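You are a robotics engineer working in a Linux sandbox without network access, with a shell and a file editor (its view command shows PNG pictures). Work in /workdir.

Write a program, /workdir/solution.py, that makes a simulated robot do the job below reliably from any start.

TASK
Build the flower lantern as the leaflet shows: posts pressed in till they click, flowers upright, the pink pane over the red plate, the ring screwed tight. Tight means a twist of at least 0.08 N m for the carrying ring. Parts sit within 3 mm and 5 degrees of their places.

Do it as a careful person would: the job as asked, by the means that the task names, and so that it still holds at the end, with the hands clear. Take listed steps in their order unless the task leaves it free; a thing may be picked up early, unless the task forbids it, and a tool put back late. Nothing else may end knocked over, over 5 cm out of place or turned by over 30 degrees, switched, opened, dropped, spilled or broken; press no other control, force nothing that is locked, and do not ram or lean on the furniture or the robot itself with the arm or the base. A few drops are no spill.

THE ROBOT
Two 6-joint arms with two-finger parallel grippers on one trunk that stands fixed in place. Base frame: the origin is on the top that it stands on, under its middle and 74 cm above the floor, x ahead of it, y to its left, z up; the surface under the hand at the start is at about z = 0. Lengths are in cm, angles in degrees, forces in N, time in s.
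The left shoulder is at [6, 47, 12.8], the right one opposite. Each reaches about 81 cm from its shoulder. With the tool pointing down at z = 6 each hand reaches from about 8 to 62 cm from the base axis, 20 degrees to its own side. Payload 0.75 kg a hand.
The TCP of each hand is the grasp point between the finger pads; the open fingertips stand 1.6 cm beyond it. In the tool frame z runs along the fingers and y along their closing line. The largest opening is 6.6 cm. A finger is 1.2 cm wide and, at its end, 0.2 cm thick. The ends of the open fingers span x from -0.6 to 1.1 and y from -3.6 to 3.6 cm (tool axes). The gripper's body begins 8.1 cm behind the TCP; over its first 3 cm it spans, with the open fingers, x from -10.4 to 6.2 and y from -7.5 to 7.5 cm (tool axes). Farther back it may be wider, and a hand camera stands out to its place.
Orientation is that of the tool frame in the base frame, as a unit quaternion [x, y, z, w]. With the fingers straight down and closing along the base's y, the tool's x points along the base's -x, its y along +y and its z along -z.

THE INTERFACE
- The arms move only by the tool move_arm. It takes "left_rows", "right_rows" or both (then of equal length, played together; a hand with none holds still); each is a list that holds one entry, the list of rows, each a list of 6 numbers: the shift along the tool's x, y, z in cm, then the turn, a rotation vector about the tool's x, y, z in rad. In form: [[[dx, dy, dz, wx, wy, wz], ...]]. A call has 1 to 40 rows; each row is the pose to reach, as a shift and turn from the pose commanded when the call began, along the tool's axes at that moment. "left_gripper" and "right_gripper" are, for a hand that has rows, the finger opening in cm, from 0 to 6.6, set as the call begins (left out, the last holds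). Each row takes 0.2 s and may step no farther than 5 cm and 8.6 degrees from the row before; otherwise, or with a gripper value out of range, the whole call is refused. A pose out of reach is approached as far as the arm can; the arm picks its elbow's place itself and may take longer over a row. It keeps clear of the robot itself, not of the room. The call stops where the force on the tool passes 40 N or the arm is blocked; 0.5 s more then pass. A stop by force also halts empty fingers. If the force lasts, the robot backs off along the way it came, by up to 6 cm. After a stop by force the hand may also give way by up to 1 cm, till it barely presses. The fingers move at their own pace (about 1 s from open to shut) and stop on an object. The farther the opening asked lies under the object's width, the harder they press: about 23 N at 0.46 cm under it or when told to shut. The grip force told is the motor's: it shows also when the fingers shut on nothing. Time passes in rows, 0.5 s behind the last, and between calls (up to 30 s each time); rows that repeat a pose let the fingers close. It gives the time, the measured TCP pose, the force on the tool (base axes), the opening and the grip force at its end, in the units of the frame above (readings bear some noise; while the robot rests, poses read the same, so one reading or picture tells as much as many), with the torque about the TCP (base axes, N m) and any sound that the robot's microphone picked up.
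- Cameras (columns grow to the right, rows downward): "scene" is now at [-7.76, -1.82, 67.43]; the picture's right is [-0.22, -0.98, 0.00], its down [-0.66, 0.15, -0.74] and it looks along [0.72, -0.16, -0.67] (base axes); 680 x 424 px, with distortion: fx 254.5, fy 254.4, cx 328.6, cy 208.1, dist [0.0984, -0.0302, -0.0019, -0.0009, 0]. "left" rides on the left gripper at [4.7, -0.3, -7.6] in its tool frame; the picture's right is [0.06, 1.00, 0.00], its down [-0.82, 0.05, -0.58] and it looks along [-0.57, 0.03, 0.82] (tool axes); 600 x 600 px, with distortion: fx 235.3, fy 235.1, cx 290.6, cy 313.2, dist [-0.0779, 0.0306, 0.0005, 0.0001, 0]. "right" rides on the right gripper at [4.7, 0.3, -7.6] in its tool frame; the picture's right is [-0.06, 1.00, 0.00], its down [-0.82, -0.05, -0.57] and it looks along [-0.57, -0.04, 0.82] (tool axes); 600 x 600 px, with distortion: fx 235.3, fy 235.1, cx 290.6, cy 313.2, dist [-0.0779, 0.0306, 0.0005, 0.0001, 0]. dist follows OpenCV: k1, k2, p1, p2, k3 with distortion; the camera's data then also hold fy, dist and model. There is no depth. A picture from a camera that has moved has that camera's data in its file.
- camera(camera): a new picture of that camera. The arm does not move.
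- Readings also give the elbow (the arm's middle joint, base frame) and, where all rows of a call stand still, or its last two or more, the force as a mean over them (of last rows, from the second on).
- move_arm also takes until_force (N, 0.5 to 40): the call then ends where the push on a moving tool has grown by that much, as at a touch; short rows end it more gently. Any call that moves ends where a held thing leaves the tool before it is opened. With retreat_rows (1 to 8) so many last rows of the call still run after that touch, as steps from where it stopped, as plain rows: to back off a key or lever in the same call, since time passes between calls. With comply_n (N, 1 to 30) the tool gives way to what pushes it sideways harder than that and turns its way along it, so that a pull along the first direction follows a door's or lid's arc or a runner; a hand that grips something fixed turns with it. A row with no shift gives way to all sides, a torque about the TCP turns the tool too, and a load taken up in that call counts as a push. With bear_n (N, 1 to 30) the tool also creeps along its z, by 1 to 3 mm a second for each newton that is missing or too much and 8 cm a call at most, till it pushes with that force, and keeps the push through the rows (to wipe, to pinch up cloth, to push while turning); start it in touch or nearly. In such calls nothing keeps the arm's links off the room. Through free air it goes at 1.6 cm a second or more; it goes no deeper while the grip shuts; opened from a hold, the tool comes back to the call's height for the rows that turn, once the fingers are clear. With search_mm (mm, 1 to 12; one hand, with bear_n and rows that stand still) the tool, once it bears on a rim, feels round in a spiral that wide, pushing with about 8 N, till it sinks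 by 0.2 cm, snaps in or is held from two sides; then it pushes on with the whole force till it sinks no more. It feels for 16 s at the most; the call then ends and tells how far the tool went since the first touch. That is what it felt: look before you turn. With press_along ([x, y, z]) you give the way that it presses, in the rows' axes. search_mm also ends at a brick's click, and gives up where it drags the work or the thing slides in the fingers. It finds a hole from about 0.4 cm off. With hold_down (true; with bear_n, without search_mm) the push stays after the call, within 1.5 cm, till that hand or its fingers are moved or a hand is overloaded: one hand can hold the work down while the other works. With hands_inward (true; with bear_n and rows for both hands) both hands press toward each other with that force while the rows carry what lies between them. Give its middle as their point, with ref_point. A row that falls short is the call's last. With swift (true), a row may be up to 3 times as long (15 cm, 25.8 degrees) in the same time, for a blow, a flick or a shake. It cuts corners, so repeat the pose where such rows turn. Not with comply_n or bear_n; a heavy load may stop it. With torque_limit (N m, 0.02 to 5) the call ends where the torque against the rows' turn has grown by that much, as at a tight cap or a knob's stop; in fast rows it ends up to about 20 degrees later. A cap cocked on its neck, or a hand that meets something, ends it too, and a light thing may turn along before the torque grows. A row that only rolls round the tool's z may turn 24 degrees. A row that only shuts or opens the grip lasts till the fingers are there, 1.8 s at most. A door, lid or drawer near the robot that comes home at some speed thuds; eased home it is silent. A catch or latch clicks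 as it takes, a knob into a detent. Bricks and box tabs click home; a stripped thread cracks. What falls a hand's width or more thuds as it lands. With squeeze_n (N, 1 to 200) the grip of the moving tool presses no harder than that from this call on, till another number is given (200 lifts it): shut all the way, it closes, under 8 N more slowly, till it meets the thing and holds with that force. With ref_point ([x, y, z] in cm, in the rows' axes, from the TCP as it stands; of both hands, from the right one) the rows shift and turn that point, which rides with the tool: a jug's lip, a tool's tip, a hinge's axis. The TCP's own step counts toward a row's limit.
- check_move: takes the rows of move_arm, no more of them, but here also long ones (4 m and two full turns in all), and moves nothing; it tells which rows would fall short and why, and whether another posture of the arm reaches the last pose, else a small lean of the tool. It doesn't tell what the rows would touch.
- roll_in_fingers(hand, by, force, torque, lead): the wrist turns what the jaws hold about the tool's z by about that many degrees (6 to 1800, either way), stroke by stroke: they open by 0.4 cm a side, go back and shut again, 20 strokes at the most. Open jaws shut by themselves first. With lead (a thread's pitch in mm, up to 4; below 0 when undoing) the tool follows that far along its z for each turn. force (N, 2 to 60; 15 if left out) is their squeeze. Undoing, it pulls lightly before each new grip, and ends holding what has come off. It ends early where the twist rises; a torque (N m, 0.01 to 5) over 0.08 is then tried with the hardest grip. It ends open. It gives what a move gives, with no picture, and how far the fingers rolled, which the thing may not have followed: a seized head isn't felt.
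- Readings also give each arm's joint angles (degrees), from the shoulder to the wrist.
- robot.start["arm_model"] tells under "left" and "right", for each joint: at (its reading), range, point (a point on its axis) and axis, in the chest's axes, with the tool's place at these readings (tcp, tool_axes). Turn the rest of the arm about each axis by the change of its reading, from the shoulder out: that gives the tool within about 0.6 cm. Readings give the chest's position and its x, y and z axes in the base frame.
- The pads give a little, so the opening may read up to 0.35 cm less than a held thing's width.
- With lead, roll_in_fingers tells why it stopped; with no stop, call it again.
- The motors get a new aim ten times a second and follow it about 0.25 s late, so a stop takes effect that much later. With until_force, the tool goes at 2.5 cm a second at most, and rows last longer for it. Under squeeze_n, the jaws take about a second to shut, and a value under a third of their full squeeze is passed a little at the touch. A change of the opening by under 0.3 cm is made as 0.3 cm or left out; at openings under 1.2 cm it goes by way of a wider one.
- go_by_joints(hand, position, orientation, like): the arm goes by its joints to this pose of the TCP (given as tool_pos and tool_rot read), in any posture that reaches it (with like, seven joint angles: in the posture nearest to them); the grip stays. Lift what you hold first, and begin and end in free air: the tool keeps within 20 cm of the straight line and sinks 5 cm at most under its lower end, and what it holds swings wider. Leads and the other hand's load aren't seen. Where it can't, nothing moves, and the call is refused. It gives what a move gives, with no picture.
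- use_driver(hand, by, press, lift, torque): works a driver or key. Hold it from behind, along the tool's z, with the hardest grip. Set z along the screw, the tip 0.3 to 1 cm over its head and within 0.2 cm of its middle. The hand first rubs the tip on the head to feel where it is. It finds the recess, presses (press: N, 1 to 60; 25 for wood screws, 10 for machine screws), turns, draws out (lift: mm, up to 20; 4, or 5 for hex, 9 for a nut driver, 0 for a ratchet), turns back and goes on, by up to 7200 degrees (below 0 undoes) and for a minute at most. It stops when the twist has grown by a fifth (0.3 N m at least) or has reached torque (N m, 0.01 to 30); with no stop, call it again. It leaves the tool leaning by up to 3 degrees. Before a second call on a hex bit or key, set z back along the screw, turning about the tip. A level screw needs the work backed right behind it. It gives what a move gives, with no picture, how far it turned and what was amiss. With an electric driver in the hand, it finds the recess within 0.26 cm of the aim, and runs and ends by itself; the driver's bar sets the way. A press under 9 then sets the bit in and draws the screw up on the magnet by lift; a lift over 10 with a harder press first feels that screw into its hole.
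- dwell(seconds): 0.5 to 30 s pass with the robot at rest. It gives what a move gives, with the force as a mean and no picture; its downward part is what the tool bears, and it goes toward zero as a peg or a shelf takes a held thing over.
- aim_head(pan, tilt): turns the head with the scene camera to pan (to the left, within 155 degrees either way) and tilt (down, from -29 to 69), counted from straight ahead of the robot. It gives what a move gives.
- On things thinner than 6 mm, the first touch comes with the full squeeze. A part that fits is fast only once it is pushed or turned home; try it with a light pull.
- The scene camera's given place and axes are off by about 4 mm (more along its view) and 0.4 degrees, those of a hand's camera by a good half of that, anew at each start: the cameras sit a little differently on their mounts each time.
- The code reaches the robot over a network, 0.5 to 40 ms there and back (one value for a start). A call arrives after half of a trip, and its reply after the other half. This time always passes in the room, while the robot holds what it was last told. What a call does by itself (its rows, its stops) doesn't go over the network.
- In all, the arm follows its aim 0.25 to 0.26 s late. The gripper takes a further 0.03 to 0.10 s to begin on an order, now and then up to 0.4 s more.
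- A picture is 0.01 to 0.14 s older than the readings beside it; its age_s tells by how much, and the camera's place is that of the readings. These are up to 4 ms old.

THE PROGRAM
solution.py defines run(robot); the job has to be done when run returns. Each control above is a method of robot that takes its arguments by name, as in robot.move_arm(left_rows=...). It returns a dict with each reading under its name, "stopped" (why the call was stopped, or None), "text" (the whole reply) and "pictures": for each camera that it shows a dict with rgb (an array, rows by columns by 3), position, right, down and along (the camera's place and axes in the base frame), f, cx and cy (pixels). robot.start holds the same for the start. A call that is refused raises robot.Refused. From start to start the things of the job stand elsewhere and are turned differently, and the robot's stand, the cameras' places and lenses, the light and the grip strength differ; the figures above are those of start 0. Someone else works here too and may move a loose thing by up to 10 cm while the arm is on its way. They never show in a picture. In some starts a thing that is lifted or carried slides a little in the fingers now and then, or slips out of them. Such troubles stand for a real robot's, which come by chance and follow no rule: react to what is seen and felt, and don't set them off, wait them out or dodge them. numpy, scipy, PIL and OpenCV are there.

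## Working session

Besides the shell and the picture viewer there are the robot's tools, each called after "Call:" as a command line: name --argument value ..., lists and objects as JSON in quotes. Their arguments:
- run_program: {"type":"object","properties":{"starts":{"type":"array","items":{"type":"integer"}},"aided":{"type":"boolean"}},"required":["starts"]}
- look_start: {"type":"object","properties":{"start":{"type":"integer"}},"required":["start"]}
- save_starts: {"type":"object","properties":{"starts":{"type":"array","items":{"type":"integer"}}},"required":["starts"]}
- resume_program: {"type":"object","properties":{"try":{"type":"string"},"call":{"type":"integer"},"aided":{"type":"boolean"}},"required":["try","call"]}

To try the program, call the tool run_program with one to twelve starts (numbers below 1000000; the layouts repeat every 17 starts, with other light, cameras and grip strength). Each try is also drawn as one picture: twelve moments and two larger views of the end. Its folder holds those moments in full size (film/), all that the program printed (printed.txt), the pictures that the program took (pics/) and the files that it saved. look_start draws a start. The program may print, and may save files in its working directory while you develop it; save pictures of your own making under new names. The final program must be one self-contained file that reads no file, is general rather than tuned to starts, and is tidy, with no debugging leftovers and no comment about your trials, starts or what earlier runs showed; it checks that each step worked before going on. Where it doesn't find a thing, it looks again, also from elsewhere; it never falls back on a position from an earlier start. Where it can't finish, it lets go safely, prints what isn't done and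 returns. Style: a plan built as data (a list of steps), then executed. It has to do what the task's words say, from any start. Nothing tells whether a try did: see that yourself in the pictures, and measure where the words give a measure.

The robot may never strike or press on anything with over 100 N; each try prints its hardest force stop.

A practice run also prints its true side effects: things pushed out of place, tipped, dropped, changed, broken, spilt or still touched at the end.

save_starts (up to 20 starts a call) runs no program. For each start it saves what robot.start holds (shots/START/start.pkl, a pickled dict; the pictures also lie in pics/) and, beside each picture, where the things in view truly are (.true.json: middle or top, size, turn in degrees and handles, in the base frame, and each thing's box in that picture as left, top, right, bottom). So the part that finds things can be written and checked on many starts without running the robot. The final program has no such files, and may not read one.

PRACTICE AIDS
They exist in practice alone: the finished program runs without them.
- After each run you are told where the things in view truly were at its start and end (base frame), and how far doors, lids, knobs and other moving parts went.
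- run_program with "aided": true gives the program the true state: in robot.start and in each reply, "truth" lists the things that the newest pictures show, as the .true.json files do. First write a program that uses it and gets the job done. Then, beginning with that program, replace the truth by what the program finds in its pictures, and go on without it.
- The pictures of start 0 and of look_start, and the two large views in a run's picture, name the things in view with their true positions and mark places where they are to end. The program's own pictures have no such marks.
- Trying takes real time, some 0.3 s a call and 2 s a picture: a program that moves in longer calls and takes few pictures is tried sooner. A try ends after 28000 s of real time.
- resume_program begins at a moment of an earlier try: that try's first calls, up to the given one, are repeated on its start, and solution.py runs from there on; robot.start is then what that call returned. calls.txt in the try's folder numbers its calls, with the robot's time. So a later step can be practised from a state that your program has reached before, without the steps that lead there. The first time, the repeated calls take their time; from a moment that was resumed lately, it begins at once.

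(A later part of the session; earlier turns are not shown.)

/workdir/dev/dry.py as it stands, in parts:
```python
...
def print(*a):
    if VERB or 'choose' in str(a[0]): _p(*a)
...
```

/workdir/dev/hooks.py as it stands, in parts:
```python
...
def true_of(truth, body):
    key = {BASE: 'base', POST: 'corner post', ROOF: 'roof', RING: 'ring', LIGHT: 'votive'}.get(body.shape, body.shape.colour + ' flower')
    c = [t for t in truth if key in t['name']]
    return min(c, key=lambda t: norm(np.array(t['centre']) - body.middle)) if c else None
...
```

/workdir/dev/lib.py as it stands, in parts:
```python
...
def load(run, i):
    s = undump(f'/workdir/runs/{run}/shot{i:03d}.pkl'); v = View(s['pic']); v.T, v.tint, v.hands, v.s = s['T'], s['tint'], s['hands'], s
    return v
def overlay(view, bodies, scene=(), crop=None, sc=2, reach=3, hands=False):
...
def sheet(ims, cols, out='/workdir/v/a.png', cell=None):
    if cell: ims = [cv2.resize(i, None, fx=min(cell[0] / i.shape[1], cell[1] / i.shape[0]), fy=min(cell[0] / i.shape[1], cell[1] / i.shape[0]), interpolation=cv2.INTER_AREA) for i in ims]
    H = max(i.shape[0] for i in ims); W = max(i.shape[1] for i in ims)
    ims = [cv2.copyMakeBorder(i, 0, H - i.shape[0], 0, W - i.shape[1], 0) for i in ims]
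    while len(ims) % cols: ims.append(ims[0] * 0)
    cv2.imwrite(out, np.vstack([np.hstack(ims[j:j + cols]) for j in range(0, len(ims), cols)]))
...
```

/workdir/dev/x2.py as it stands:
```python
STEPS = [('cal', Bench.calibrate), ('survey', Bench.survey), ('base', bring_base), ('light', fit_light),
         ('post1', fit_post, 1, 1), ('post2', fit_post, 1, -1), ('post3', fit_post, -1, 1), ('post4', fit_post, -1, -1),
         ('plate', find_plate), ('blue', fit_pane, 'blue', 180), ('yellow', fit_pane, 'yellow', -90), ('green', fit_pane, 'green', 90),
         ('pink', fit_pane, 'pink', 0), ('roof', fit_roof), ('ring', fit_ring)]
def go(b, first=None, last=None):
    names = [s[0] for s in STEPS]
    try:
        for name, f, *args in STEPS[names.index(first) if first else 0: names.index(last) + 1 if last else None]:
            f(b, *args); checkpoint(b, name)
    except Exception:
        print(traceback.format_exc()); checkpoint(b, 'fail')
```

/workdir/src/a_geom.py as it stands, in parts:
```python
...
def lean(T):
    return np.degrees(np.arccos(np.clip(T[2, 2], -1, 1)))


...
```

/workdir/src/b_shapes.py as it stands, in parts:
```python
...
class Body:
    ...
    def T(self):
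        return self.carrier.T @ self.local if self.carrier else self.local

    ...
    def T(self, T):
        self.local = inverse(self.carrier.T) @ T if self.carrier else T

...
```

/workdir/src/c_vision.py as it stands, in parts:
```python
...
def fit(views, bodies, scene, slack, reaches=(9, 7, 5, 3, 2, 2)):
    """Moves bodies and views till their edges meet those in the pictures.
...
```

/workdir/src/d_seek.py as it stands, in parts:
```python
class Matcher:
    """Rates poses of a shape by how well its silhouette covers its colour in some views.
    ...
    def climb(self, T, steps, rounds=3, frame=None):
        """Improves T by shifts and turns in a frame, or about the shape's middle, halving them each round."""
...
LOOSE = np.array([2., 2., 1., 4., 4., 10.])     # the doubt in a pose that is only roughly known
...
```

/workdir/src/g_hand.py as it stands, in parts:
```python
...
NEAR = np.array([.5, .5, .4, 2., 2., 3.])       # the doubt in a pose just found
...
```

```bash
cd /workdir && for s in 0 3 12 16; do echo "=== $s"; sed -n '/== post4/,$p' runs/021_start$s/log.txt | cut -c1-220; done
```

```text
=== 0
== post4 call 269 clock 376 real 837 cpu 96
  plate 45 0 0.0
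  plate 46 270 0.0
  plate 47 180 1.0
== plate call 276 clock 395 real 864 cpu 101
  choose left cost 0.70 tilt 65 heading -94
  examine 48 trust 0.85 blue [41.13 20.13  1.1 ] yaw 82.8 lean 2.0 | true c [41.5, 21.2, 6.5] yaw 86.0 tilt 2 foot [0.9, 12.1] dxy [-0.52 -1.18]
  choose left cost 0.51 tilt 64 heading -100
  at grasp [-0.08  0.01 -0.12 -0.08  0.47 -0.14]
  gap 0.3 22.3 [-0.09  0.04 -0.16  0.1   0.6   0.07]
  measure 49 0.89 [-0.02 -0.05 -0.03 -0.06  0.55 -0.24]
  choose right cost 1.85 tilt 25 heading 90
  measure 50 0.87 [-0.17  0.77 -0.17 -1.89  0.47 -0.48]
  examine 50 trust 0.87 blue [37.83  0.66  9.75] yaw 89.5 lean 2.0 | true c [38.2, 1.1, 15.5] yaw 91.0 tilt 1 foot [9.8, 21.2] dxy [-0.29 -0.26]
  choose right cost 2.97 tilt 23 heading 89
  at grasp [ 0.06  0.06 -0.02  0.07  0.17 -0.13]
  gap 0.26 23.4 [ 0.02  0.01  0.    0.22 -0.02  0.01]
== above_blue call 299 clock 441 real 959 cpu 105
  measure 51 0.91 [ 0.02  0.16 -0.37  0.29  0.13 -0.63]
  check [0.92 0.96 0.96 0.96 0.94] base [ 0.06  0.12 -0.06  0.02 -0.01  0.15]
  measure 52 0.95 [ 0.07 -0.01 -0.24  0.06  0.58 -0.07]
  check [0.96 0.98 0.9  0.98 0.94] base [-0.02 -0.01  0.02  0.06 -0.01  0.02]
    aim [-0.07  0.44  0.02] [-0.09 -0.72 -0.3 ]
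    aim [-0.07  0.42  0.08] [-0.19 -0.64 -0.39]
    aim [-0.11  0.4   0.19] [-0.28 -0.52  0.32]
    aim [-0.09  0.4   0.04] [-0.39 -0.6   0.39]
    aim [-0.07  0.42 -0.09] [-0.43 -0.59  0.26]
    aim [ 0.13  0.46 -0.02] [-0.15 -0.56 -0.24]
    aim [-0.05  0.56  0.1 ] [ 0.01 -0.5   0.01]
    aim [-0.07  0.55  0.13] [-0.19 -0.53  0.45]
    aim [-0.06  0.54  0.09] [-0.3  -0.57  0.57]
    aim [-0.04  0.47 -0.04] [-0.31 -0.4   0.09]
  aimed [-0.05 -0.    0.44] [ 0.15 -0.28  0.23]
  dip [-0.09 -0.04 -0.57] [-2.0, -2.5, 1.1] [-0.27  0.75  0.05 -0.03  0.41  0.11]
  in [ 0.97  0.2   1.06  1.01 -1.89 -0.17] [-1.7, -5.2, 5.2] [ 0.15  1.28  0.46  1.01  0.83 -0.36]
  measure 53 0.71 [-0.98 -0.    0.24  0.08  5.99 -0.25]
  check [0.91 0.46 0.37 0.66 0.93] base [-0.04 -0.05  0.14 -0.52  0.06  0.71]
  in [-0.09  0.07  1.13  1.47  4.04 -1.22] blue [ 40.56 -15.94  12.73] yaw -0.3 lean 4.5 | true c [40.7, -15.9, 19.0] yaw 1.0 tilt 6 foot [13.0, 25.0] dxy [ 0.28 -0.17]
Traceback (most recent call last):
  File "solution.py", line 1441, in go
    f(b, *args); checkpoint(b, name)
    ~^^^^^^^^^^
  File "solution.py", line 1346, in fit_pane
    require(norm(offset(pane.T, base.T @ cocked(0, .05, 2.5)) / [.6, .6, .8, 4, 4, 4]) < 1, 'the pane is stuck')
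    ~~~~~~~^^^^^^^^^^^^^^^^^^^^^^^^^^^^^^^^^^^^^^^^^^^^^^^^^^^^^^^^^^^^^^^^^^^^^^^^^^^^^^^^^^^^^^^^^^^^^^^^^^^^^
  File "solution.py", line 611, in require
    raise Trouble(otherwise)
<run_path>.Trouble: the pane is stuck

== fail call 318 clock 459 real 1006 cpu 108
=== 3
== post4 call 267 clock 393 real 816 cpu 109
  plate 43 0 0.0
  plate 44 270 1.0
== plate call 271 clock 401 real 828 cpu 112
  choose left cost 0.56 tilt 70 heading -88
  examine 45 trust 0.92 blue [44.72 19.3   0.89] yaw 94.4 lean 0.9 | true c [44.8, 20.2, 6.5] yaw 94.0 tilt 2 foot [0.9, 12.1] dxy [-0.1  -0.98]
  choose left cost 0.41 tilt 69 heading -87
  at grasp [ 0.12  0.08  0.02  0.09 -0.33  0.2 ]
  gap 0.25 30.6 [ 0.11  0.04 -0.06  0.03 -0.06  0.31]
  measure 46 0.97 [ 0.05  0.4  -0.11  0.02 -0.1  -0.24]
  choose right cost 2.03 tilt 25 heading 90
  measure 47 0.76 [ 0.09  0.28 -0.13 -0.2  -0.73  0.53]
  examine 47 trust 0.76 blue [38.07  0.26  9.6 ] yaw 90.2 lean 0.6 | true c [38.6, 0.5, 15.7] yaw 91.0 tilt 2 foot [10.0, 21.4] dxy [-0.59 -0.24]
  choose right cost 2.01 tilt 25 heading 90
  at grasp [ 0.08 -0.01 -0.09  0.08 -0.02 -0.09]
  gap 0.25 30.7 [-0.13  0.1  -0.12 -0.01 -0.01  0.24]
== above_blue call 294 clock 444 real 912 cpu 115
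  measure 48 0.91 [ 0.04  1.59  0.3   0.55 -0.11  0.37]
  check [0.99 0.99 0.98 0.99 0.96] base [-0.3   0.21  0.27 -0.01  0.14 -0.1 ]
  measure 49 0.90 [-0.   -0.04  0.01 -0.09  0.01 -0.  ]
  check [0.97 0.97 0.96 0.94 0.92] base [ 0.04 -0.07 -0.02 -0.04  0.09  0.02]
    aim [-0.03  0.52  0.03] [ 0.12  0.8  -0.3 ]
  aimed [-0.02  0.03  0.54] [0.19 0.   0.01]
  dip [ 0.13  0.12 -0.42] [-3.2, -1.8, 1.2] [ 0.14  0.83 -0.25 -0.22  0.33  0.34]
  in [ 0.01  0.9   1.6   2.17 -1.48  0.66] [-8.1, -4.6, 7.9] [-0.12  1.99  0.16 -1.22  0.73  0.75]
  measure 50 0.90 [ 0.04 -1.3   0.05 -8.62 -0.24 -0.21]
  check [0.97 0.98 0.97 0.92 0.91] base [ 0.01  0.03 -0.01  0.07 -0.04 -0.09]
  in [-0.06 -0.53  1.67 -6.61 -1.69  0.74] blue [ 44.96 -11.94  13.25] yaw 90.4 lean 7.4 | true c [45.6, -12.3, 18.9] yaw 91.0 tilt 8 foot [12.8, 25.1] dxy [-0.77  1.07]
Traceback (most recent call last):
  File "solution.py", line 1441, in go
    f(b, *args); checkpoint(b, name)
    ~^^^^^^^^^^
  File "solution.py", line 1346, in fit_pane
    require(norm(offset(pane.T, base.T @ cocked(0, .05, 2.5)) / [.6, .6, .8, 4, 4, 4]) < 1, 'the pane is stuck')
    ~~~~~~~^^^^^^^^^^^^^^^^^^^^^^^^^^^^^^^^^^^^^^^^^^^^^^^^^^^^^^^^^^^^^^^^^^^^^^^^^^^^^^^^^^^^^^^^^^^^^^^^^^^^^
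  File "solution.py", line 611, in require
    raise Trouble(otherwise)
<run_path>.Trouble: the pane is stuck

== fail call 303 clock 454 real 942 cpu 118
=== 12
== post4 call 283 clock 410 real 891 cpu 112
  plate 45 0 0.0
  plate 46 270 1.0
== plate call 287 clock 420 real 910 cpu 115
  choose left cost 0.56 tilt 71 heading -88
  examine 47 trust 0.88 blue [43.82 18.24  1.06] yaw 94.1 lean 2.1 | true c [43.8, 18.7, 6.5] yaw 94.0 tilt 2 foot [0.9, 12.1] dxy [-0.19 -0.47]
  choose left cost 0.31 tilt 70 heading -92
  at grasp [ 0.02  0.04 -0.06 -0.07  0.03  0.29]
  gap 0.22 33.1 [ 0.06 -0.   -0.1   0.11  0.31  0.39]
  measure 48 0.95 [ 0.08  0.11 -0.01 -0.13  0.36 -0.1 ]
  choose right cost 2.42 tilt 25 heading 90
  measure 49 0.79 [ 0.13 -0.09  0.08 -0.6  -1.15 -1.23]
  examine 49 trust 0.79 blue [38.2  -0.15  9.94] yaw 88.1 lean 1.5 | true c [38.1, 0.3, 15.3] yaw 90.0 tilt 0 foot [9.7, 20.9] dxy [-0.05 -0.42]
  choose right cost 1.91 tilt 25 heading 89
  at grasp [ 0.    0.04  0.11  0.07 -0.18  0.02]
  gap 0.24 32.8 [-0.08  0.06  0.11  0.05 -0.19  0.09]
== above_blue call 312 clock 463 real 1001 cpu 118
  measure 50 0.84 [ 0.03  1.51 -1.75 -1.17 -0.   -0.63]
  check [0.99 0.98 0.97 1.   0.98] base [-0.16 -0.04  0.11 -0.34 -0.05  0.33]
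  measure 51 0.90 [ 0.01 -0.08  0.2   0.1  -0.02 -0.13]
  check [0.98 0.98 0.98 1.   0.97] base [ 0.   -0.05 -0.08 -0.06  0.12 -0.11]
    aim [-0.01  0.36  0.09] [ 0.11 -0.7  -0.  ]
    aim [ 0.04  0.53 -0.41] [ 0.09 -0.48 -0.33]
    aim [ 0.1   0.62 -0.29] [ 0.11 -0.57 -0.21]
    aim [0.08 0.56 0.  ] [ 0.17 -0.57 -0.29]
    aim [0.05 0.53 0.05] [ 0.28 -0.54 -0.36]
    aim [ 0.07  0.68 -0.2 ] [ 0.31 -0.45  0.17]
    aim [0.02 0.46 0.14] [ 0.37 -0.5  -0.38]
    aim [-0.02  0.48 -0.17] [ 0.34 -0.42 -0.1 ]
    aim [-0.01  0.63 -0.3 ] [ 0.31 -0.42 -0.32]
    aim [-0.02  0.71 -0.16] [ 0.26 -0.5  -0.12]
  aimed [0.08 0.07 0.83] [ 0.17 -0.74  0.2 ]
  dip [ 0.03  0.13 -0.52] [-8.5, -5.0, -1.6] [ 0.16  0.98 -0.65  0.01  0.28  0.17]
  in [ 0.11  0.34  1.04  1.34 -0.81  0.18] [-9.1, -7.3, 3.6] [ 0.3   1.6  -0.05 -0.91  0.34  0.53]
  measure 52 0.95 [-0.01 -0.24  0.32 -1.93 -0.18  0.58]
  check [0.95 1.   0.98 0.97 0.97] base [0.02 0.05 0.01 0.1  0.02 0.02]
  in [ 0.21 -0.02  1.28 -0.71 -1.11  0.76] blue [ 45.43 -10.57  12.78] yaw 90.7 lean 1.7 | true c [45.3, -11.9, 19.3] yaw 91.0 tilt 2 foot [13.6, 25.0] dxy [0.02 1.45]
Traceback (most recent call last):
  File "solution.py", line 1441, in go
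    f(b, *args); checkpoint(b, name)
    ~^^^^^^^^^^
  File "solution.py", line 1346, in fit_pane
    require(norm(offset(pane.T, base.T @ cocked(0, .05, 2.5)) / [.6, .6, .8, 4, 4, 4]) < 1, 'the pane is stuck')
    ~~~~~~~^^^^^^^^^^^^^^^^^^^^^^^^^^^^^^^^^^^^^^^^^^^^^^^^^^^^^^^^^^^^^^^^^^^^^^^^^^^^^^^^^^^^^^^^^^^^^^^^^^^^^
  File "solution.py", line 611, in require
    raise Trouble(otherwise)
<run_path>.Trouble: the pane is stuck

== fail call 333 clock 483 real 1047 cpu 121
=== 16
== post4 call 298 clock 405 real 844 cpu 86
  plate 46 0 0.0
  plate 47 270 1.0
== plate call 302 clock 413 real 858 cpu 88
  choose left cost 0.58 tilt 70 heading -95
  examine 48 trust 0.91 blue [44.21 19.42  1.04] yaw 90.2 lean 1.8 | true c [44.3, 19.4, 6.5] yaw 89.0 tilt 2 foot [0.9, 12.1] dxy [-0.19 -0.13]
  choose left cost 0.15 tilt 68 heading -92
  at grasp [-0.04 -0.11  0.03 -0.16 -0.01 -0.19]
  gap 0.24 27.7 [-0.04 -0.12 -0.04 -0.05  0.11 -0.17]
  measure 49 0.81 [0.   0.45 0.28 3.46 0.37 1.95]
  choose right cost 1.67 tilt 25 heading 89
  measure 50 0.85 [ 0.02  0.17 -0.25 -0.25 -0.71 -1.04]
  examine 50 trust 0.85 blue [37.79  0.15  9.8 ] yaw 88.4 lean 0.6 | true c [38.1, 0.0, 15.2] yaw 87.0 tilt 5 foot [9.3, 21.2] dxy [-0.36  0.16]
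  choose right cost 1.43 tilt 25 heading 89
  at grasp [ 0.01 -0.07  0.09 -0.15 -0.03  0.25]
  gap 0.24 27.1 [-0.02 -0.01  0.14  0.02 -0.01  0.16]
== above_blue call 327 clock 456 real 948 cpu 92
  measure 51 0.83 [ 0.15  0.29 -0.13 -4.95 -0.12  0.16]
  check [0.98 0.98 0.97 0.89 0.97] base [-0.07  0.06  0.1  -0.46 -0.18  0.01]
  measure 52 0.82 [ 0.05  0.81 -0.19  1.68 -0.22  0.39]
  check [0.9  0.93 0.97 0.98 0.93] base [ 0.03 -0.04  0.01 -0.09 -0.11  0.06]
    aim [0.07 0.55 0.16] [ 0.12 -0.73  0.3 ]
    aim [-0.01  0.33  0.02] [ 0.05 -0.71 -0.16]
  aimed [-0.    0.01  0.35] [-0.06 -0.12  0.11]
  dip [-0.1   0.1  -0.47] [-5.4, -3.7, 1.9] [-0.01  1.02 -0.5  -0.22  0.56 -0.13]
  in [-0.14  1.18  1.27  1.85 -1.22  0.28] [-9.1, -3.9, 6.7] [-0.62  1.65  0.09 -0.91  1.06 -0.  ]
  measure 53 0.93 [  0.26  -2.66  -1.39 -17.55  -0.37  -2.55]
  check [0.98 0.97 0.97 0.47 0.94] base [-0.03  0.01  0.    0.33  0.13 -0.19]
  in [  0.09  -1.61  -0.15 -16.07  -1.69  -1.82] blue [ 45.14 -12.    11.5 ] yaw 88.5 lean 16.5 | true c [44.9, -11.8, 18.7] yaw 90.0 tilt 13 foot [12.3, 25.0] dxy [0.07 1.39]
Traceback (most recent call last):
  File "solution.py", line 1441, in go
    f(b, *args); checkpoint(b, name)
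    ~^^^^^^^^^^
  File "solution.py", line 1346, in fit_pane
    require(norm(offset(pane.T, base.T @ cocked(0, .05, 2.5)) / [.6, .6, .8, 4, 4, 4]) < 1, 'the pane is stuck')
    ~~~~~~~^^^^^^^^^^^^^^^^^^^^^^^^^^^^^^^^^^^^^^^^^^^^^^^^^^^^^^^^^^^^^^^^^^^^^^^^^^^^^^^^^^^^^^^^^^^^^^^^^^^^^
  File "solution.py", line 611, in require
    raise Trouble(otherwise)
<run_path>.Trouble: the pane is stuck

== fail call 339 clock 469 real 984 cpu 95
```

```bash
cd /workdir && cat > dev/t.py <<'EOF'
exec(open('/workdir/dev/lib.py').read())
ims=[]
for i in (45,46,47,48,49,50):
    v=load('021_start3',i); th=v.s['things']; p=[t for t in th if t.shape.colour=='blue'][0]
    print(i,v.s['cam'],p.T[:3,3])
    ims.append(overlay(v,[p],th,sc=1))
sheet(ims,3)
EOF
python dev/t.py
```

```text
45 left [44.68 20.58  0.95]
46 left [44.54 19.33 14.54]
47 right [37.98 -0.02  9.73]
48 right [ 45.17 -11.77  16.6 ]
49 right [ 44.87 -11.29  15.36]
50 right [ 44.93 -10.64  13.2 ]
```

View /workdir/v/a.png

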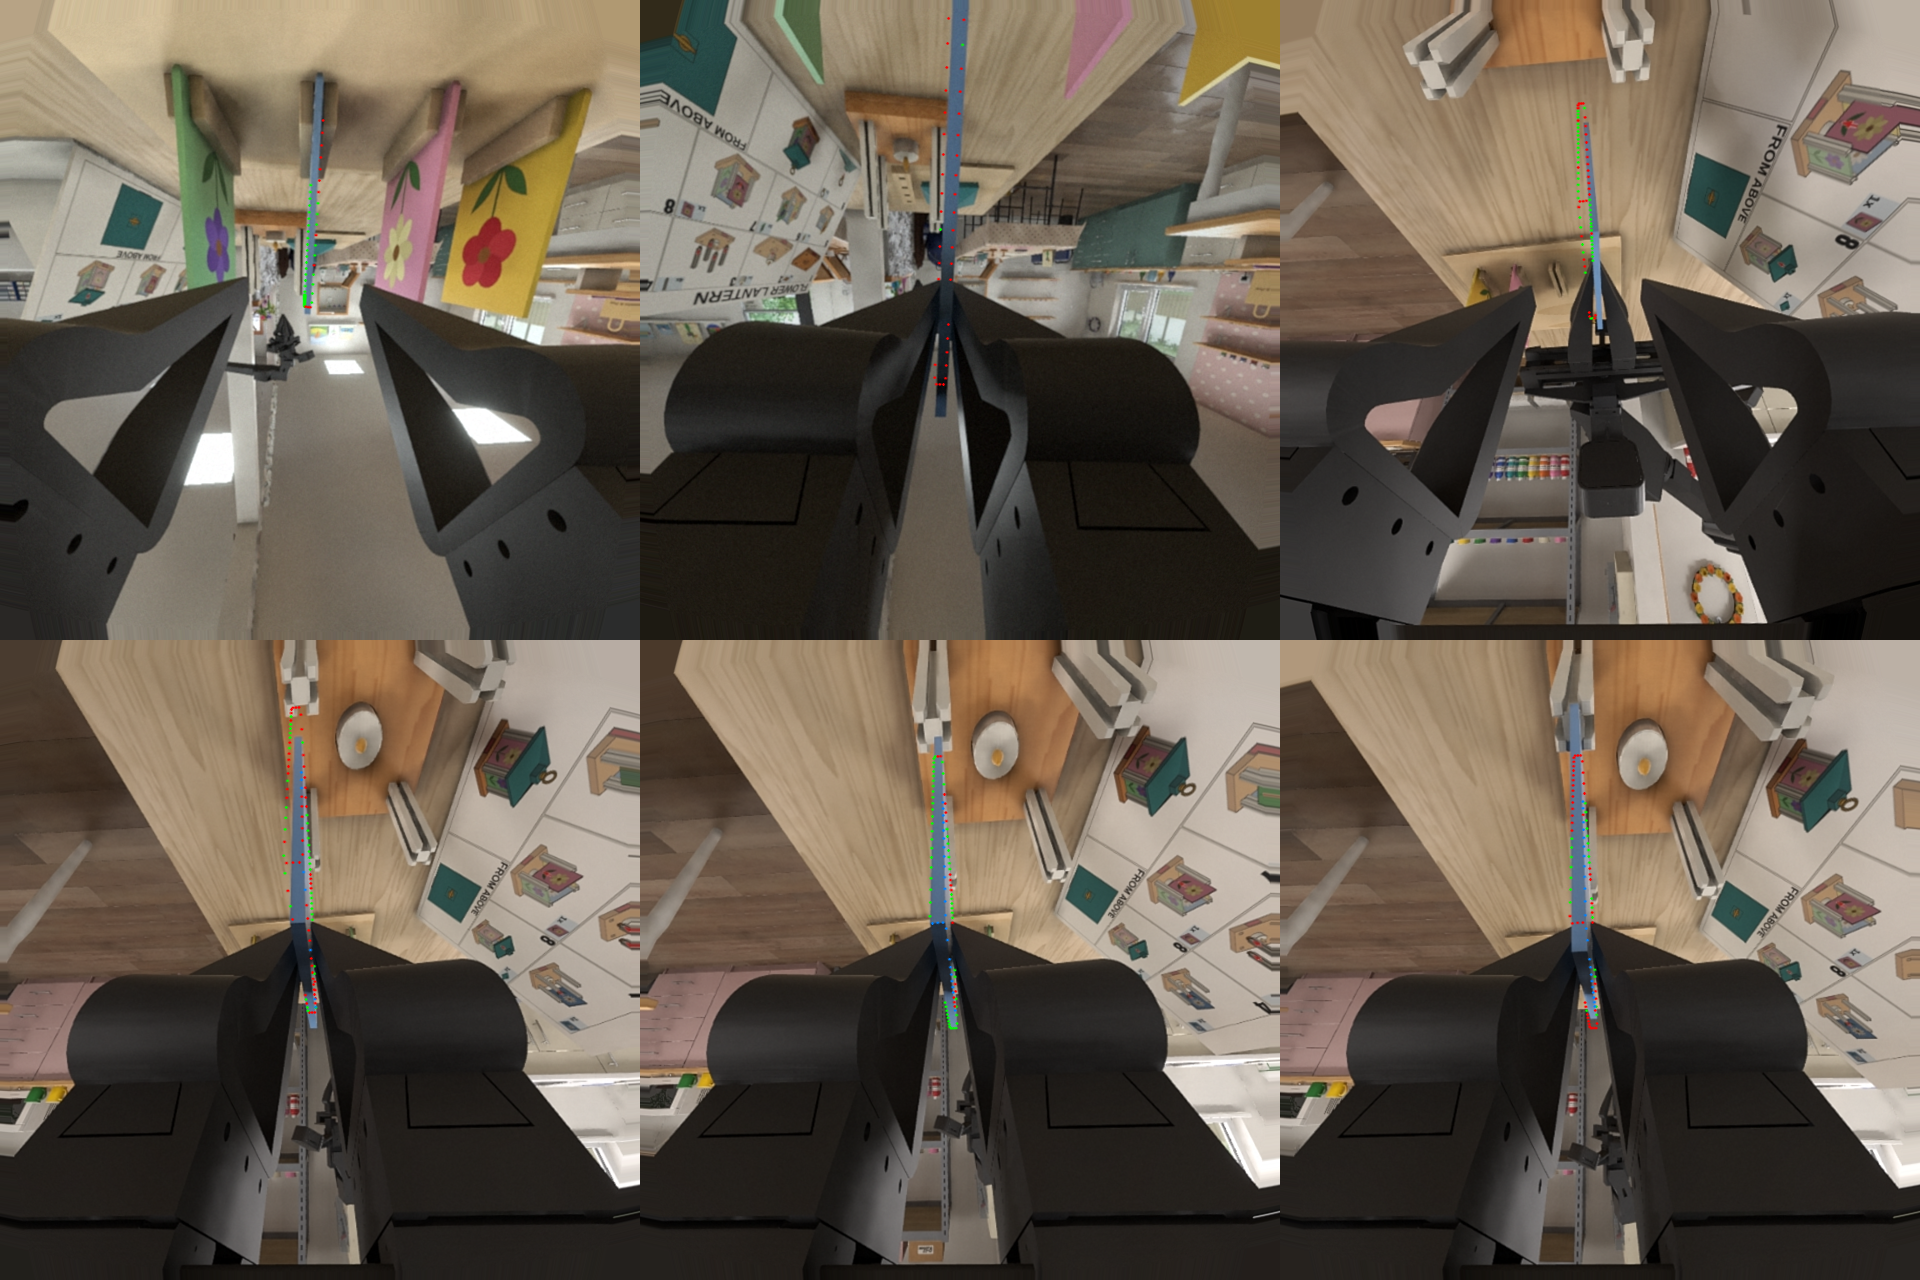

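```bash
cd /workdir && cat > dev/t.py <<'EOF'
exec(open('/workdir/dev/lib.py').read())
def spots(view, body, others):
    start = body.T
    def rated(T, slack, reaches):
        body.T = T
        return fit([view], [body], others, {body: slack}, reaches)[0], body.T
    res = [rated(start, NEAR, (6, 4, 3, 2, 2))]
    m = Matcher([view], body.shape, others, body.middle)
    T = m.climb(start, np.array([.3, .3, .3, 2, 2, 2]))
    res.append(rated(T, NEAR, (4, 3, 2, 2)))
    for T in (res[0][1], res[1][1]):
        res.append(rated(T, LOOSE, (40, 25, 15, 8, 4, 3, 2, 2)))
    return res
ims=[]
for run, rng in (('021_start3', range(45,51)), ('021_start0', range(48,54)), ('021_start12', range(47,53)), ('021_start16', range(48,54))):
  for i in rng:
    v=load(run,i); th=v.s['things']; p=[t for t in th if t.shape.colour=='blue'][0]; base=th[-1]
    th=[t for t in th if t.shape.colour!='table']
    others=[t for t in th if t is not p]
    t=true_of(v.s['truth'],p); tb=true_of(v.s['truth'],base)
    t0=time.time(); res=spots(v,p,others); dt=time.time()-t0
    s=''
    for sup,T in res:
        p.T=T; e=T[:3,:3].T@(p.middle-t['centre']); s+=' | %.2f %s %.1f'%(sup,e,lean(T))
    print(run,i,v.s['cam'],'tilt',t['tilt'],s,'%.1f'%dt)
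    p.T=max(res,key=lambda r:r[0])[1]
    ims.append(overlay(v,[p],th,sc=2,crop=(260,0,380,430)))
sheet(ims,8)
EOF
python dev/t.py
```

```text
021_start3 45 left tilt 2  | 0.91 [ 0.09  0.22 -0.27] 0.9 | 0.97 [-0.09  0.22  0.58] 1.0 | 1.00 [-0.09  0.31  0.31] 4.3 | 1.00 [-0.02  0.3   0.39] 2.5 0.5
021_start3 46 left tilt 2  | 0.97 [-0.65  0.11 -0.06] 1.0 | 0.95 [-0.68  0.12  0.82] 2.1 | 1.00 [-0.71  0.13  1.26] 2.8 | 0.96 [-0.73  0.13  1.29] 3.3 0.6
021_start3 47 right tilt 2  | 0.76 [-0.23  0.6  -0.49] 0.6 | 0.95 [ 1.69  1.   -0.53] 1.1 | 1.00 [ 0.98  0.98 -1.03] 3.3 | 0.99 [ 0.8   0.97 -0.7 ] 2.7 0.6
021_start3 48 right tilt 1  | 0.61 [-0.52  0.87 -0.08] 0.5 | 0.89 [ 1.11  0.83 -0.14] 1.0 | 0.62 [-0.1   0.87  0.44] 2.6 | 0.73 [0.55 0.87 0.23] 2.1 0.6
021_start3 49 right tilt 3  | 0.90 [ 1.17  0.73 -0.13] 4.0 | 0.89 [ 1.29  0.72 -0.19] 4.4 | 0.74 [0.54 0.77 0.18] 2.3 | 0.90 [ 1.09  0.74 -0.1 ] 3.8 0.6
021_start3 50 right tilt 8  | 0.71 [ 1.55  0.7  -0.29] 2.2 | 0.90 [1.08 0.77 0.06] 7.4 | 0.77 [ 0.95  0.72 -0.45] 2.9 | 0.64 [0.17 0.72 0.29] 8.2 0.6
021_start0 48 left tilt 2  | 1.00 [-0.45  0.26  0.21] 2.0 | 0.95 [-0.34  0.05  0.27] 2.2 | 1.00 [-0.69  0.26  0.05] 4.4 | 0.98 [-0.3   0.17  0.3 ] 2.4 0.5
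021_start0 49 left tilt 1  | 0.89 [-1.23  0.01  0.25] 1.6 | 0.98 [-3.   -0.18 -2.06] 8.0 | 0.89 [-1.22  0.01  0.67] 2.0 | 0.62 [-4.18 -0.25 -2.38] 8.3 0.6
021_start0 50 right tilt 1  | 0.87 [-0.26  0.28 -0.16] 2.0 | 0.84 [ 1.36  0.22 -1.28] 1.2 | 0.84 [ 0.05  0.26 -0.38] 1.2 | 0.81 [ 1.13  0.2  -1.21] 2.9 0.6
021_start0 51 right tilt 1  | 0.91 [ 0.02 -0.2  -0.57] 1.0 | 0.75 [ 0.71 -0.29 -0.5 ] 6.1 | 0.87 [-0.26 -0.15  0.1 ] 1.4 | 0.77 [ 0.67 -0.43 -0.44] 5.0 0.6
021_start0 52 right tilt 6  | 0.95 [ 0.11 -0.19 -0.81] 3.7 | 0.95 [ 0.12 -0.19 -0.81] 3.7 | 0.83 [-0.24 -0.13  0.03] 5.7 | 0.84 [-0.25 -0.13  0.03] 5.7 0.5
021_start0 53 right tilt 6  | 0.70 [ 0.69 -0.23 -0.67] 1.6 | 0.71 [ 0.31 -0.18 -0.64] 4.9 | 0.81 [ 0.36 -0.36 -0.28] 4.7 | 0.77 [-0.76 -0.33  0.11] 7.3 0.6
021_start12 47 left tilt 2  | 0.96 [0.13 0.22 0.11] 2.3 | 1.00 [-0.04  0.12 -0.36] 9.2 | 1.00 [ 0.24 -0.17 -0.06] 2.8 | 0.89 [-0.05  0.11 -0.35] 9.2 0.5
021_start12 48 left tilt 2  | 0.95 [-0.42  0.06  0.17] 2.0 | 0.95 [-0.36  0.06  0.5 ] 2.4 | 0.97 [-0.41  0.06  0.53] 2.2 | 0.92 [-0.42  0.06  0.52] 2.6 0.6
021_start12 49 right tilt 0  | 0.79 [-0.42  0.03  0.24] 1.5 | 0.80 [1.89 0.04 1.22] 3.2 | 0.90 [ 0.62  0.12 -0.06] 0.5 | 0.85 [-0.05  0.11  1.51] 3.2 0.6
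021_start12 50 right tilt 0  | 0.59 [-0.58  0.1   0.47] 0.6 | 0.84 [ 1.33  0.04 -1.54] 1.6 | 0.91 [0.73 0.12 0.  ] 0.1 | 0.98 [ 1.24  0.07 -0.89] 2.7 0.6
021_start12 51 right tilt 6  | 0.90 [ 1.17 -0.02 -1.3 ] 3.9 | 0.80 [ 2.09 -0.07 -2.04] 3.7 | 0.97 [ 0.97  0.04 -0.55] 3.5 | 0.93 [ 1.4  -0.03 -1.23] 1.4 0.6
021_start12 52 right tilt 2  | 0.95 [ 1.47 -0.03 -0.89] 1.7 | 0.83 [ 2.11 -0.08 -1.9 ] 8.4 | 0.98 [ 1.08  0.01 -0.09] 1.4 | 0.90 [ 0.99 -0.02 -1.09] 9.3 0.5
021_start16 48 left tilt 2  | 0.98 [0.39 0.21 0.09] 1.4 | 0.95 [-0.1   0.15 -0.  ] 1.9 | 1.00 [0.08 0.26 0.05] 2.8 | 0.96 [0.19 0.16 0.16] 1.2 0.4
021_start16 49 left tilt 1  | 0.68 [-0.63  0.1   0.25] 2.9 | 0.81 [-0.06  0.05  0.41] 5.2 | 0.75 [-0.81  0.08  0.89] 4.7 | 0.83 [-0.02  0.15  0.38] 5.8 0.6
021_start16 50 right tilt 5  | 0.85 [0.15 0.36 0.2 ] 0.6 | 0.91 [1.38 0.33 0.74] 1.7 | 1.00 [ 0.6   0.33 -0.01] 5.3 | 0.93 [1.63 0.33 0.06] 2.7 0.6
021_start16 51 right tilt 5  | 0.74 [0.18 0.26 0.15] 0.6 | 0.70 [0.24 0.27 0.27] 3.2 | 0.80 [ 0.36  0.23 -0.16] 1.3 | 0.91 [0.87 0.05 0.04] 5.8 0.6
021_start16 52 right tilt 4  | 0.74 [0.75 0.19 0.19] 3.8 | 0.80 [ 1.61  0.13 -0.22] 6.1 | 0.90 [0.79 0.17 0.12] 3.5 | 0.76 [0.75 0.17 0.19] 3.8 0.5
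021_start16 53 right tilt 13  | 0.64 [ 1.98  0.06 -0.05] 3.1 | 0.84 [ 1.41  0.13 -0.33] 11.3 | 0.64 [ 3.08 -0.04  0.36] 3.1 | 0.96 [ 1.21  0.11 -0.41] 14.8 0.6
```

View /workdir/v/a.png

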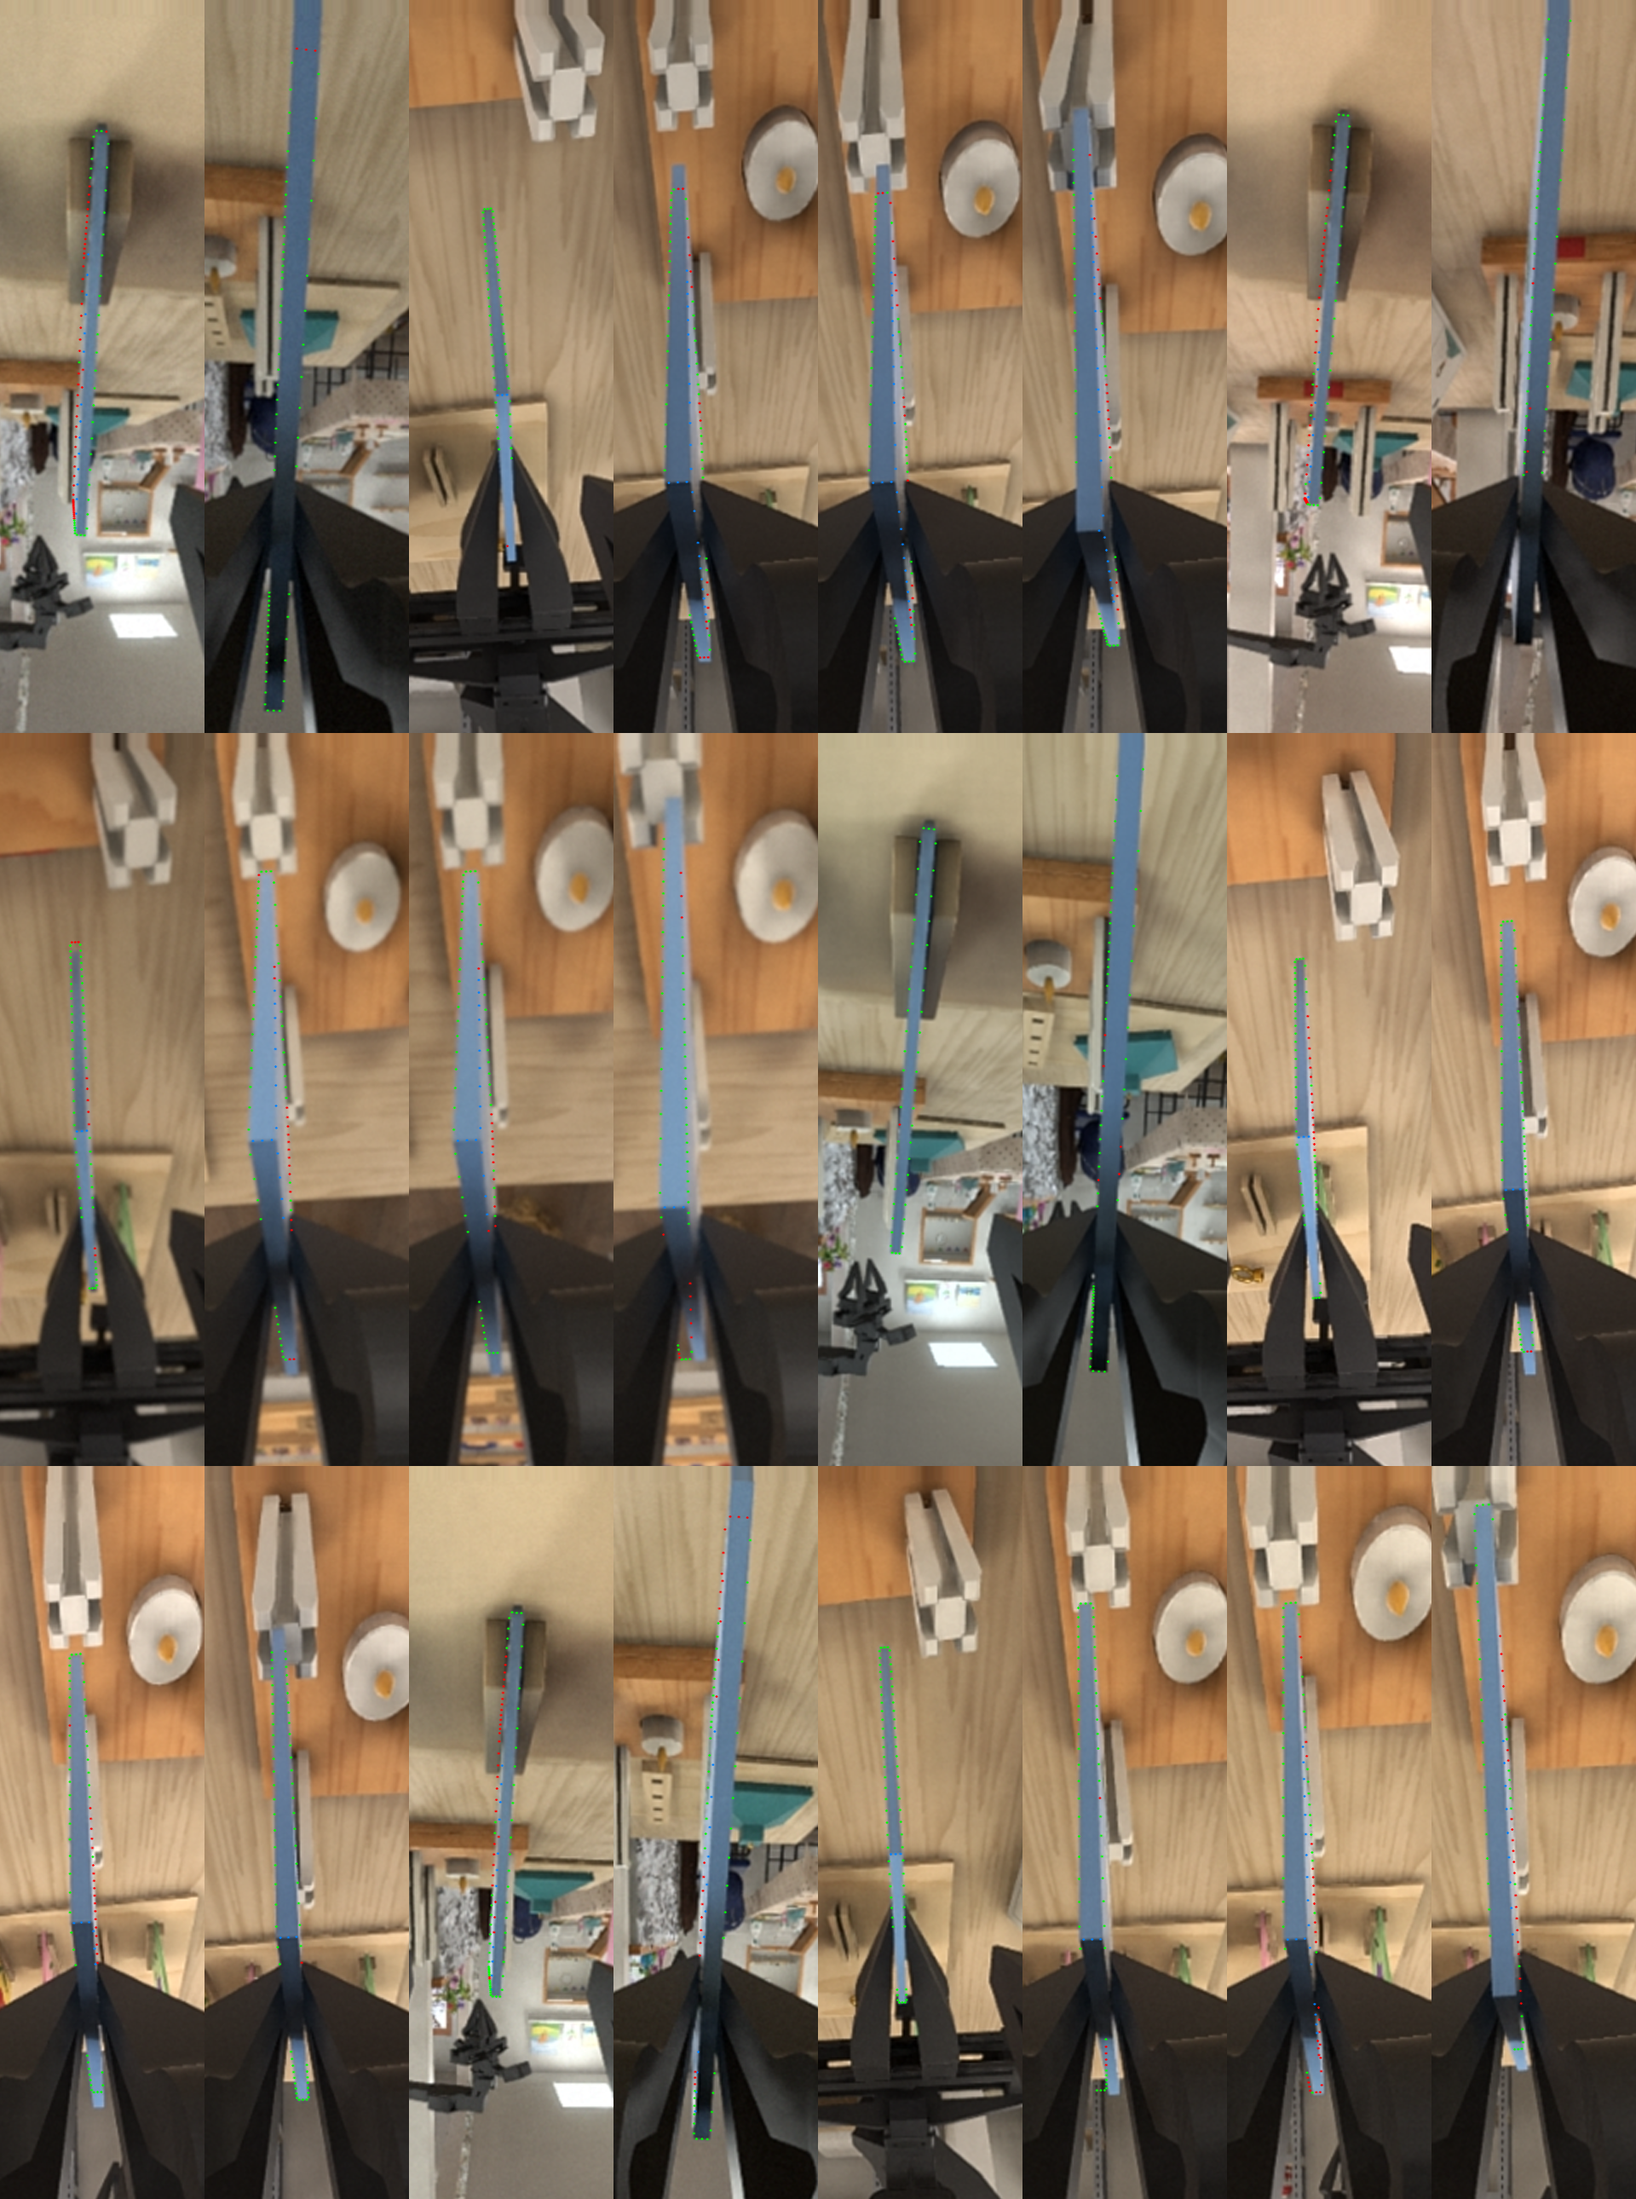

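```bash
cd /workdir && python - <<'EOF'
exec(open('/workdir/dev/lib.py').read())
for run,i in (('021_start3',49),('021_start0',52),('021_start12',51),('021_start16',52)):
    v=load(run,i); base=v.s['things'][-1]
    for t in v.s['truth']:
        if 'blue' in t['name'] or 'base' in t['name']: print(t)
    print(base.middle, v.T[:3,3])
EOF
```

```text
{'name': 'lantern base', 'centre': [41.1, -11.8, 1.2], 'size': [13.6, 13.8, 2.4], 'yaw': -90.0, 'tilt': 0, 'foot_top_z': [0.0, 2.4]}
{'name': 'blue flower pane', 'centre': [45.6, -12.9, 21.0], 'size': [8.4, 0.4, 11.2], 'yaw': 90.0, 'tilt': 3, 'foot_top_z': [15.2, 26.8]}
[ 40.21 -11.48   1.45] [ 44.4  -20.99  30.09]
{'name': 'lantern base', 'centre': [40.9, -11.2, 1.2], 'size': [13.6, 13.8, 2.4], 'yaw': -179.0, 'tilt': 0, 'foot_top_z': [0.0, 2.4]}
{'name': 'blue flower pane', 'centre': [40.3, -16.0, 21.1], 'size': [8.4, 0.4, 11.2], 'yaw': 1.0, 'tilt': 6, 'foot_top_z': [15.1, 27.1]}
[ 40.59 -11.3    1.22] [ 31.61 -15.76  30.3 ]
{'name': 'lantern base', 'centre': [40.5, -11.1, 1.2], 'size': [13.6, 13.8, 2.4], 'yaw': -90.0, 'tilt': 0, 'foot_top_z': [0.0, 2.4]}
{'name': 'blue flower pane', 'centre': [45.2, -12.1, 22.0], 'size': [8.4, 0.4, 11.2], 'yaw': 91.0, 'tilt': 6, 'foot_top_z': [16.1, 28.0]}
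[ 40.5  -10.64   1.37] [ 45.03 -21.15  31.62]
{'name': 'lantern base', 'centre': [40.4, -10.9, 1.2], 'size': [13.6, 13.8, 2.4], 'yaw': -90.0, 'tilt': 0, 'foot_top_z': [0.0, 2.4]}
{'name': 'blue flower pane', 'centre': [45.1, -11.5, 20.6], 'size': [8.4, 0.4, 11.2], 'yaw': 91.0, 'tilt': 4, 'foot_top_z': [14.8, 26.5]}
[ 40.39 -10.46   1.41] [ 44.63 -20.5   29.7 ]
```

```bash
cd /workdir && cat dev/dry.py dev/world.py && grep -n "fit(" src/*.py | grep -v "def "
```

```text
exec(open('/workdir/dev/world.py').read())
# dry run of the motions with perfect sight
import types
class NS(types.SimpleNamespace): __hash__ = object.__hash__
def fake_look(self, arm=None): return NS(number=0, at=lambda *a: np.zeros(3), share=lambda c: 0, project=lambda p: p)
Bench.look = fake_look
def measure(*a): return 1
def examine(b, arm, body):
    if body.shape is RING and not body.carrier and lean(body.T) > 45:
        body.T = min((pose(np.r_[body.middle[:2], 0]) @ T for t in (101, -101) for T in resting(RING, [.9], t, range(0, 360, 5))), key=lambda T: norm(offset(T, body.T)))
def fit(v, bodies, *a): return [1] * len(bodies)
def checkpoint(*a): pass
def tell(*a): pass
_f = Arm.fingers
def fingers(self, opening, squeeze=200):
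    _f(self, opening)
    if not opening: self.robot.r.gap[self.side] = self.gap = WIDTH[0]
Arm.fingers = fingers
WIDTH = [0]; _c = choose
def choose(*a):
    r = _c(*a)
    if r: WIDTH[0] = r[1].width
    if DETAIL and a[1].shape in DETAIL and a[2] == [a[0].right]:
        b, body = a[:2]
        for g in ([r[1]] if r else a[3]):
            T = body.T @ g.T; q = b.right.solve(T)
            _p('   strain', b.right.strain(T), b.right.strain(T @ pose(-STANDOFF * Z)), q, 'left', b.left.q)
            _p('   ', np.array([[x.gap(y) for y in b.left.bodies(b.left.q, b.left.gap)[:3]] for x in b.right.bodies(q, g.opening)[:3]]).ravel())
            _p('   ', [round(float(min(x.gap(y) for y in b.others(body))), 2) for x in b.right.bodies(q, g.opening)], [round(float(x.gap(LEAFLET)), 2) for x in b.right.bodies(q, g.opening)], [easiest(b, b.right, body, g.T, [goal], a[5])[0] for goal in a[4][:2]])
            for goal in a[4][:0]:
                q = b.right.solve(goal @ g.T); _p('   goal', b.right.strain(goal @ g.T), [round(float(min(x.gap(y) for y in b.others(body, b.base))), 2) for x in b.right.bodies(q, 3)])
    return r
exec(open('/workdir/dev/x2.py').read())
_p = print
def print(*a):
    if VERB or 'choose' in str(a[0]): _p(*a)
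VERB = 0; DETAIL = [RING, PANES['blue'], PANES['yellow']] if os.environ.get('D') else []
for k in map(int, sys.argv[1:]):
    b = world(k); b.plate = 0; _p('start', k)
    for name, f, *args in STEPS[2:]:
        t0, n0, r0 = time.time(), b.robot.n, b.robot.r.rows; b.right.clicked = True
        try: f(b, *args)
        except Trouble as e: _p('  TROUBLE', e, traceback.extract_tb(sys.exc_info()[2])[1:4])
        _p(name, 'calls', b.robot.n - n0, 'rows', b.robot.r.rows - r0, 'cpu %.1f' % (time.time() - t0))
exec(open('/workdir/dev/lib.py').read())
def world(k):
    r = Proxy(Fake(k)); b = Bench(r)
    tr = truths(k)
    if k == 0: tr.append(dict(name='votive', centre=[63.4, 25.9, 2.5], yaw=0, tilt=0, foot_top_z=[0, 5]))
    bodies = [(truebody(t), t) for t in tr if truebody(t)]
    b.base = [x for x, t in bodies if x.shape is BASE][0]; b.parts = [x for x, t in bodies if x.shape is not BASE]
    board = [t for t in tr if 'pane rack' in t['name']]
    for x, t in bodies:
        if t['tilt'] > 10 and x.shape is LIGHT:
            d = np.sign(t['centre'][0] - board[0]['centre'][0]) * rot((board[0]['yaw'] - 90) * Z)[:, 0]
            x.T = pose(t['centre'], rot(t['tilt'] * np.cross(Z, d))) @ pose(-2.5 * Z)
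        if t['tilt'] > 10 and x.shape is RING: x.T = pose(np.r_[t['centre'][:2], 0]) @ resting(RING, [.9], 101, [t['yaw']])[0]
    b.holders = [Body(HOLDERS[p.shape], p.T) for p in b.parts if p.shape in HOLDERS]; b.floor = 3
    for a in b.arms: b.park(a)
    return b
if len(sys.argv) > 1 and sys.argv[1] == "all":
  for k in range(17):
    b = world(k); t0 = time.time(); print('start', k, b.base.T[:2, 3], b.loose(LIGHT)[0].middle)
    try:
        arm, g, goal = choose(b, b.base, b.arms, [(pose(WORKPLACE) @ spin(t), 1) for t in QUARTERS]); print('     turn %.0f' % offset(goal, b.base.T)[5])
        b.base.T = pose(WORKPLACE)
        choose(b, b.loose(LIGHT)[0], b.arms, [(b.base.T @ pose(Z) @ spin(turn), 5) for turn in range(0, 360, 15)])
    except Trouble as e: print('  ', e)
src/d_seek.py:88:        support = fit(views, [body], scene, {body: RESTING}, (5, 3, 2, 2))[0]
src/f_bench.py:117:        return fit(views, [body], self.others(body), {body: slack})[0]
src/f_bench.py:124:        fit([view], [base], [], {base: LOOSE * [1, 1, .01, .01, .01, 1]}, (4, 3, 2, 2))
src/f_bench.py:145:                if self.refit([view], seen) > .5:
src/f_bench.py:156:        fit([view], [base], [], {view: np.full(6, .5)})
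src/f_bench.py:194:        if fit(views, [self.base], self.parts, {self.base: RESTING}, (4, 3, 2, 2))[0] < .5:
src/g_hand.py:83:        return fit([view], [body], others, {body: slack}, reaches)[0], body.T
src/g_hand.py:108:            fit([view], [body], others, {body: NEAR}, (3, 2, 2))
src/g_hand.py:174:    support = fit([view], marks, bench.things, {base: STEADY}, (6, 4, 3, 2, 2))
src/h_steps.py:69:    fit([view], marks, bench.things, {base: STEADY}, (6, 4, 3, 2, 2))
src/h_steps.py:70:    support = fit([view], [part], bench.things, {part: NEAR}, (4, 3, 2, 2))[0]
src/h_steps.py:119:        fit([view], [base] + bench.fitted(POST), bench.things, {view: STEADY})
```

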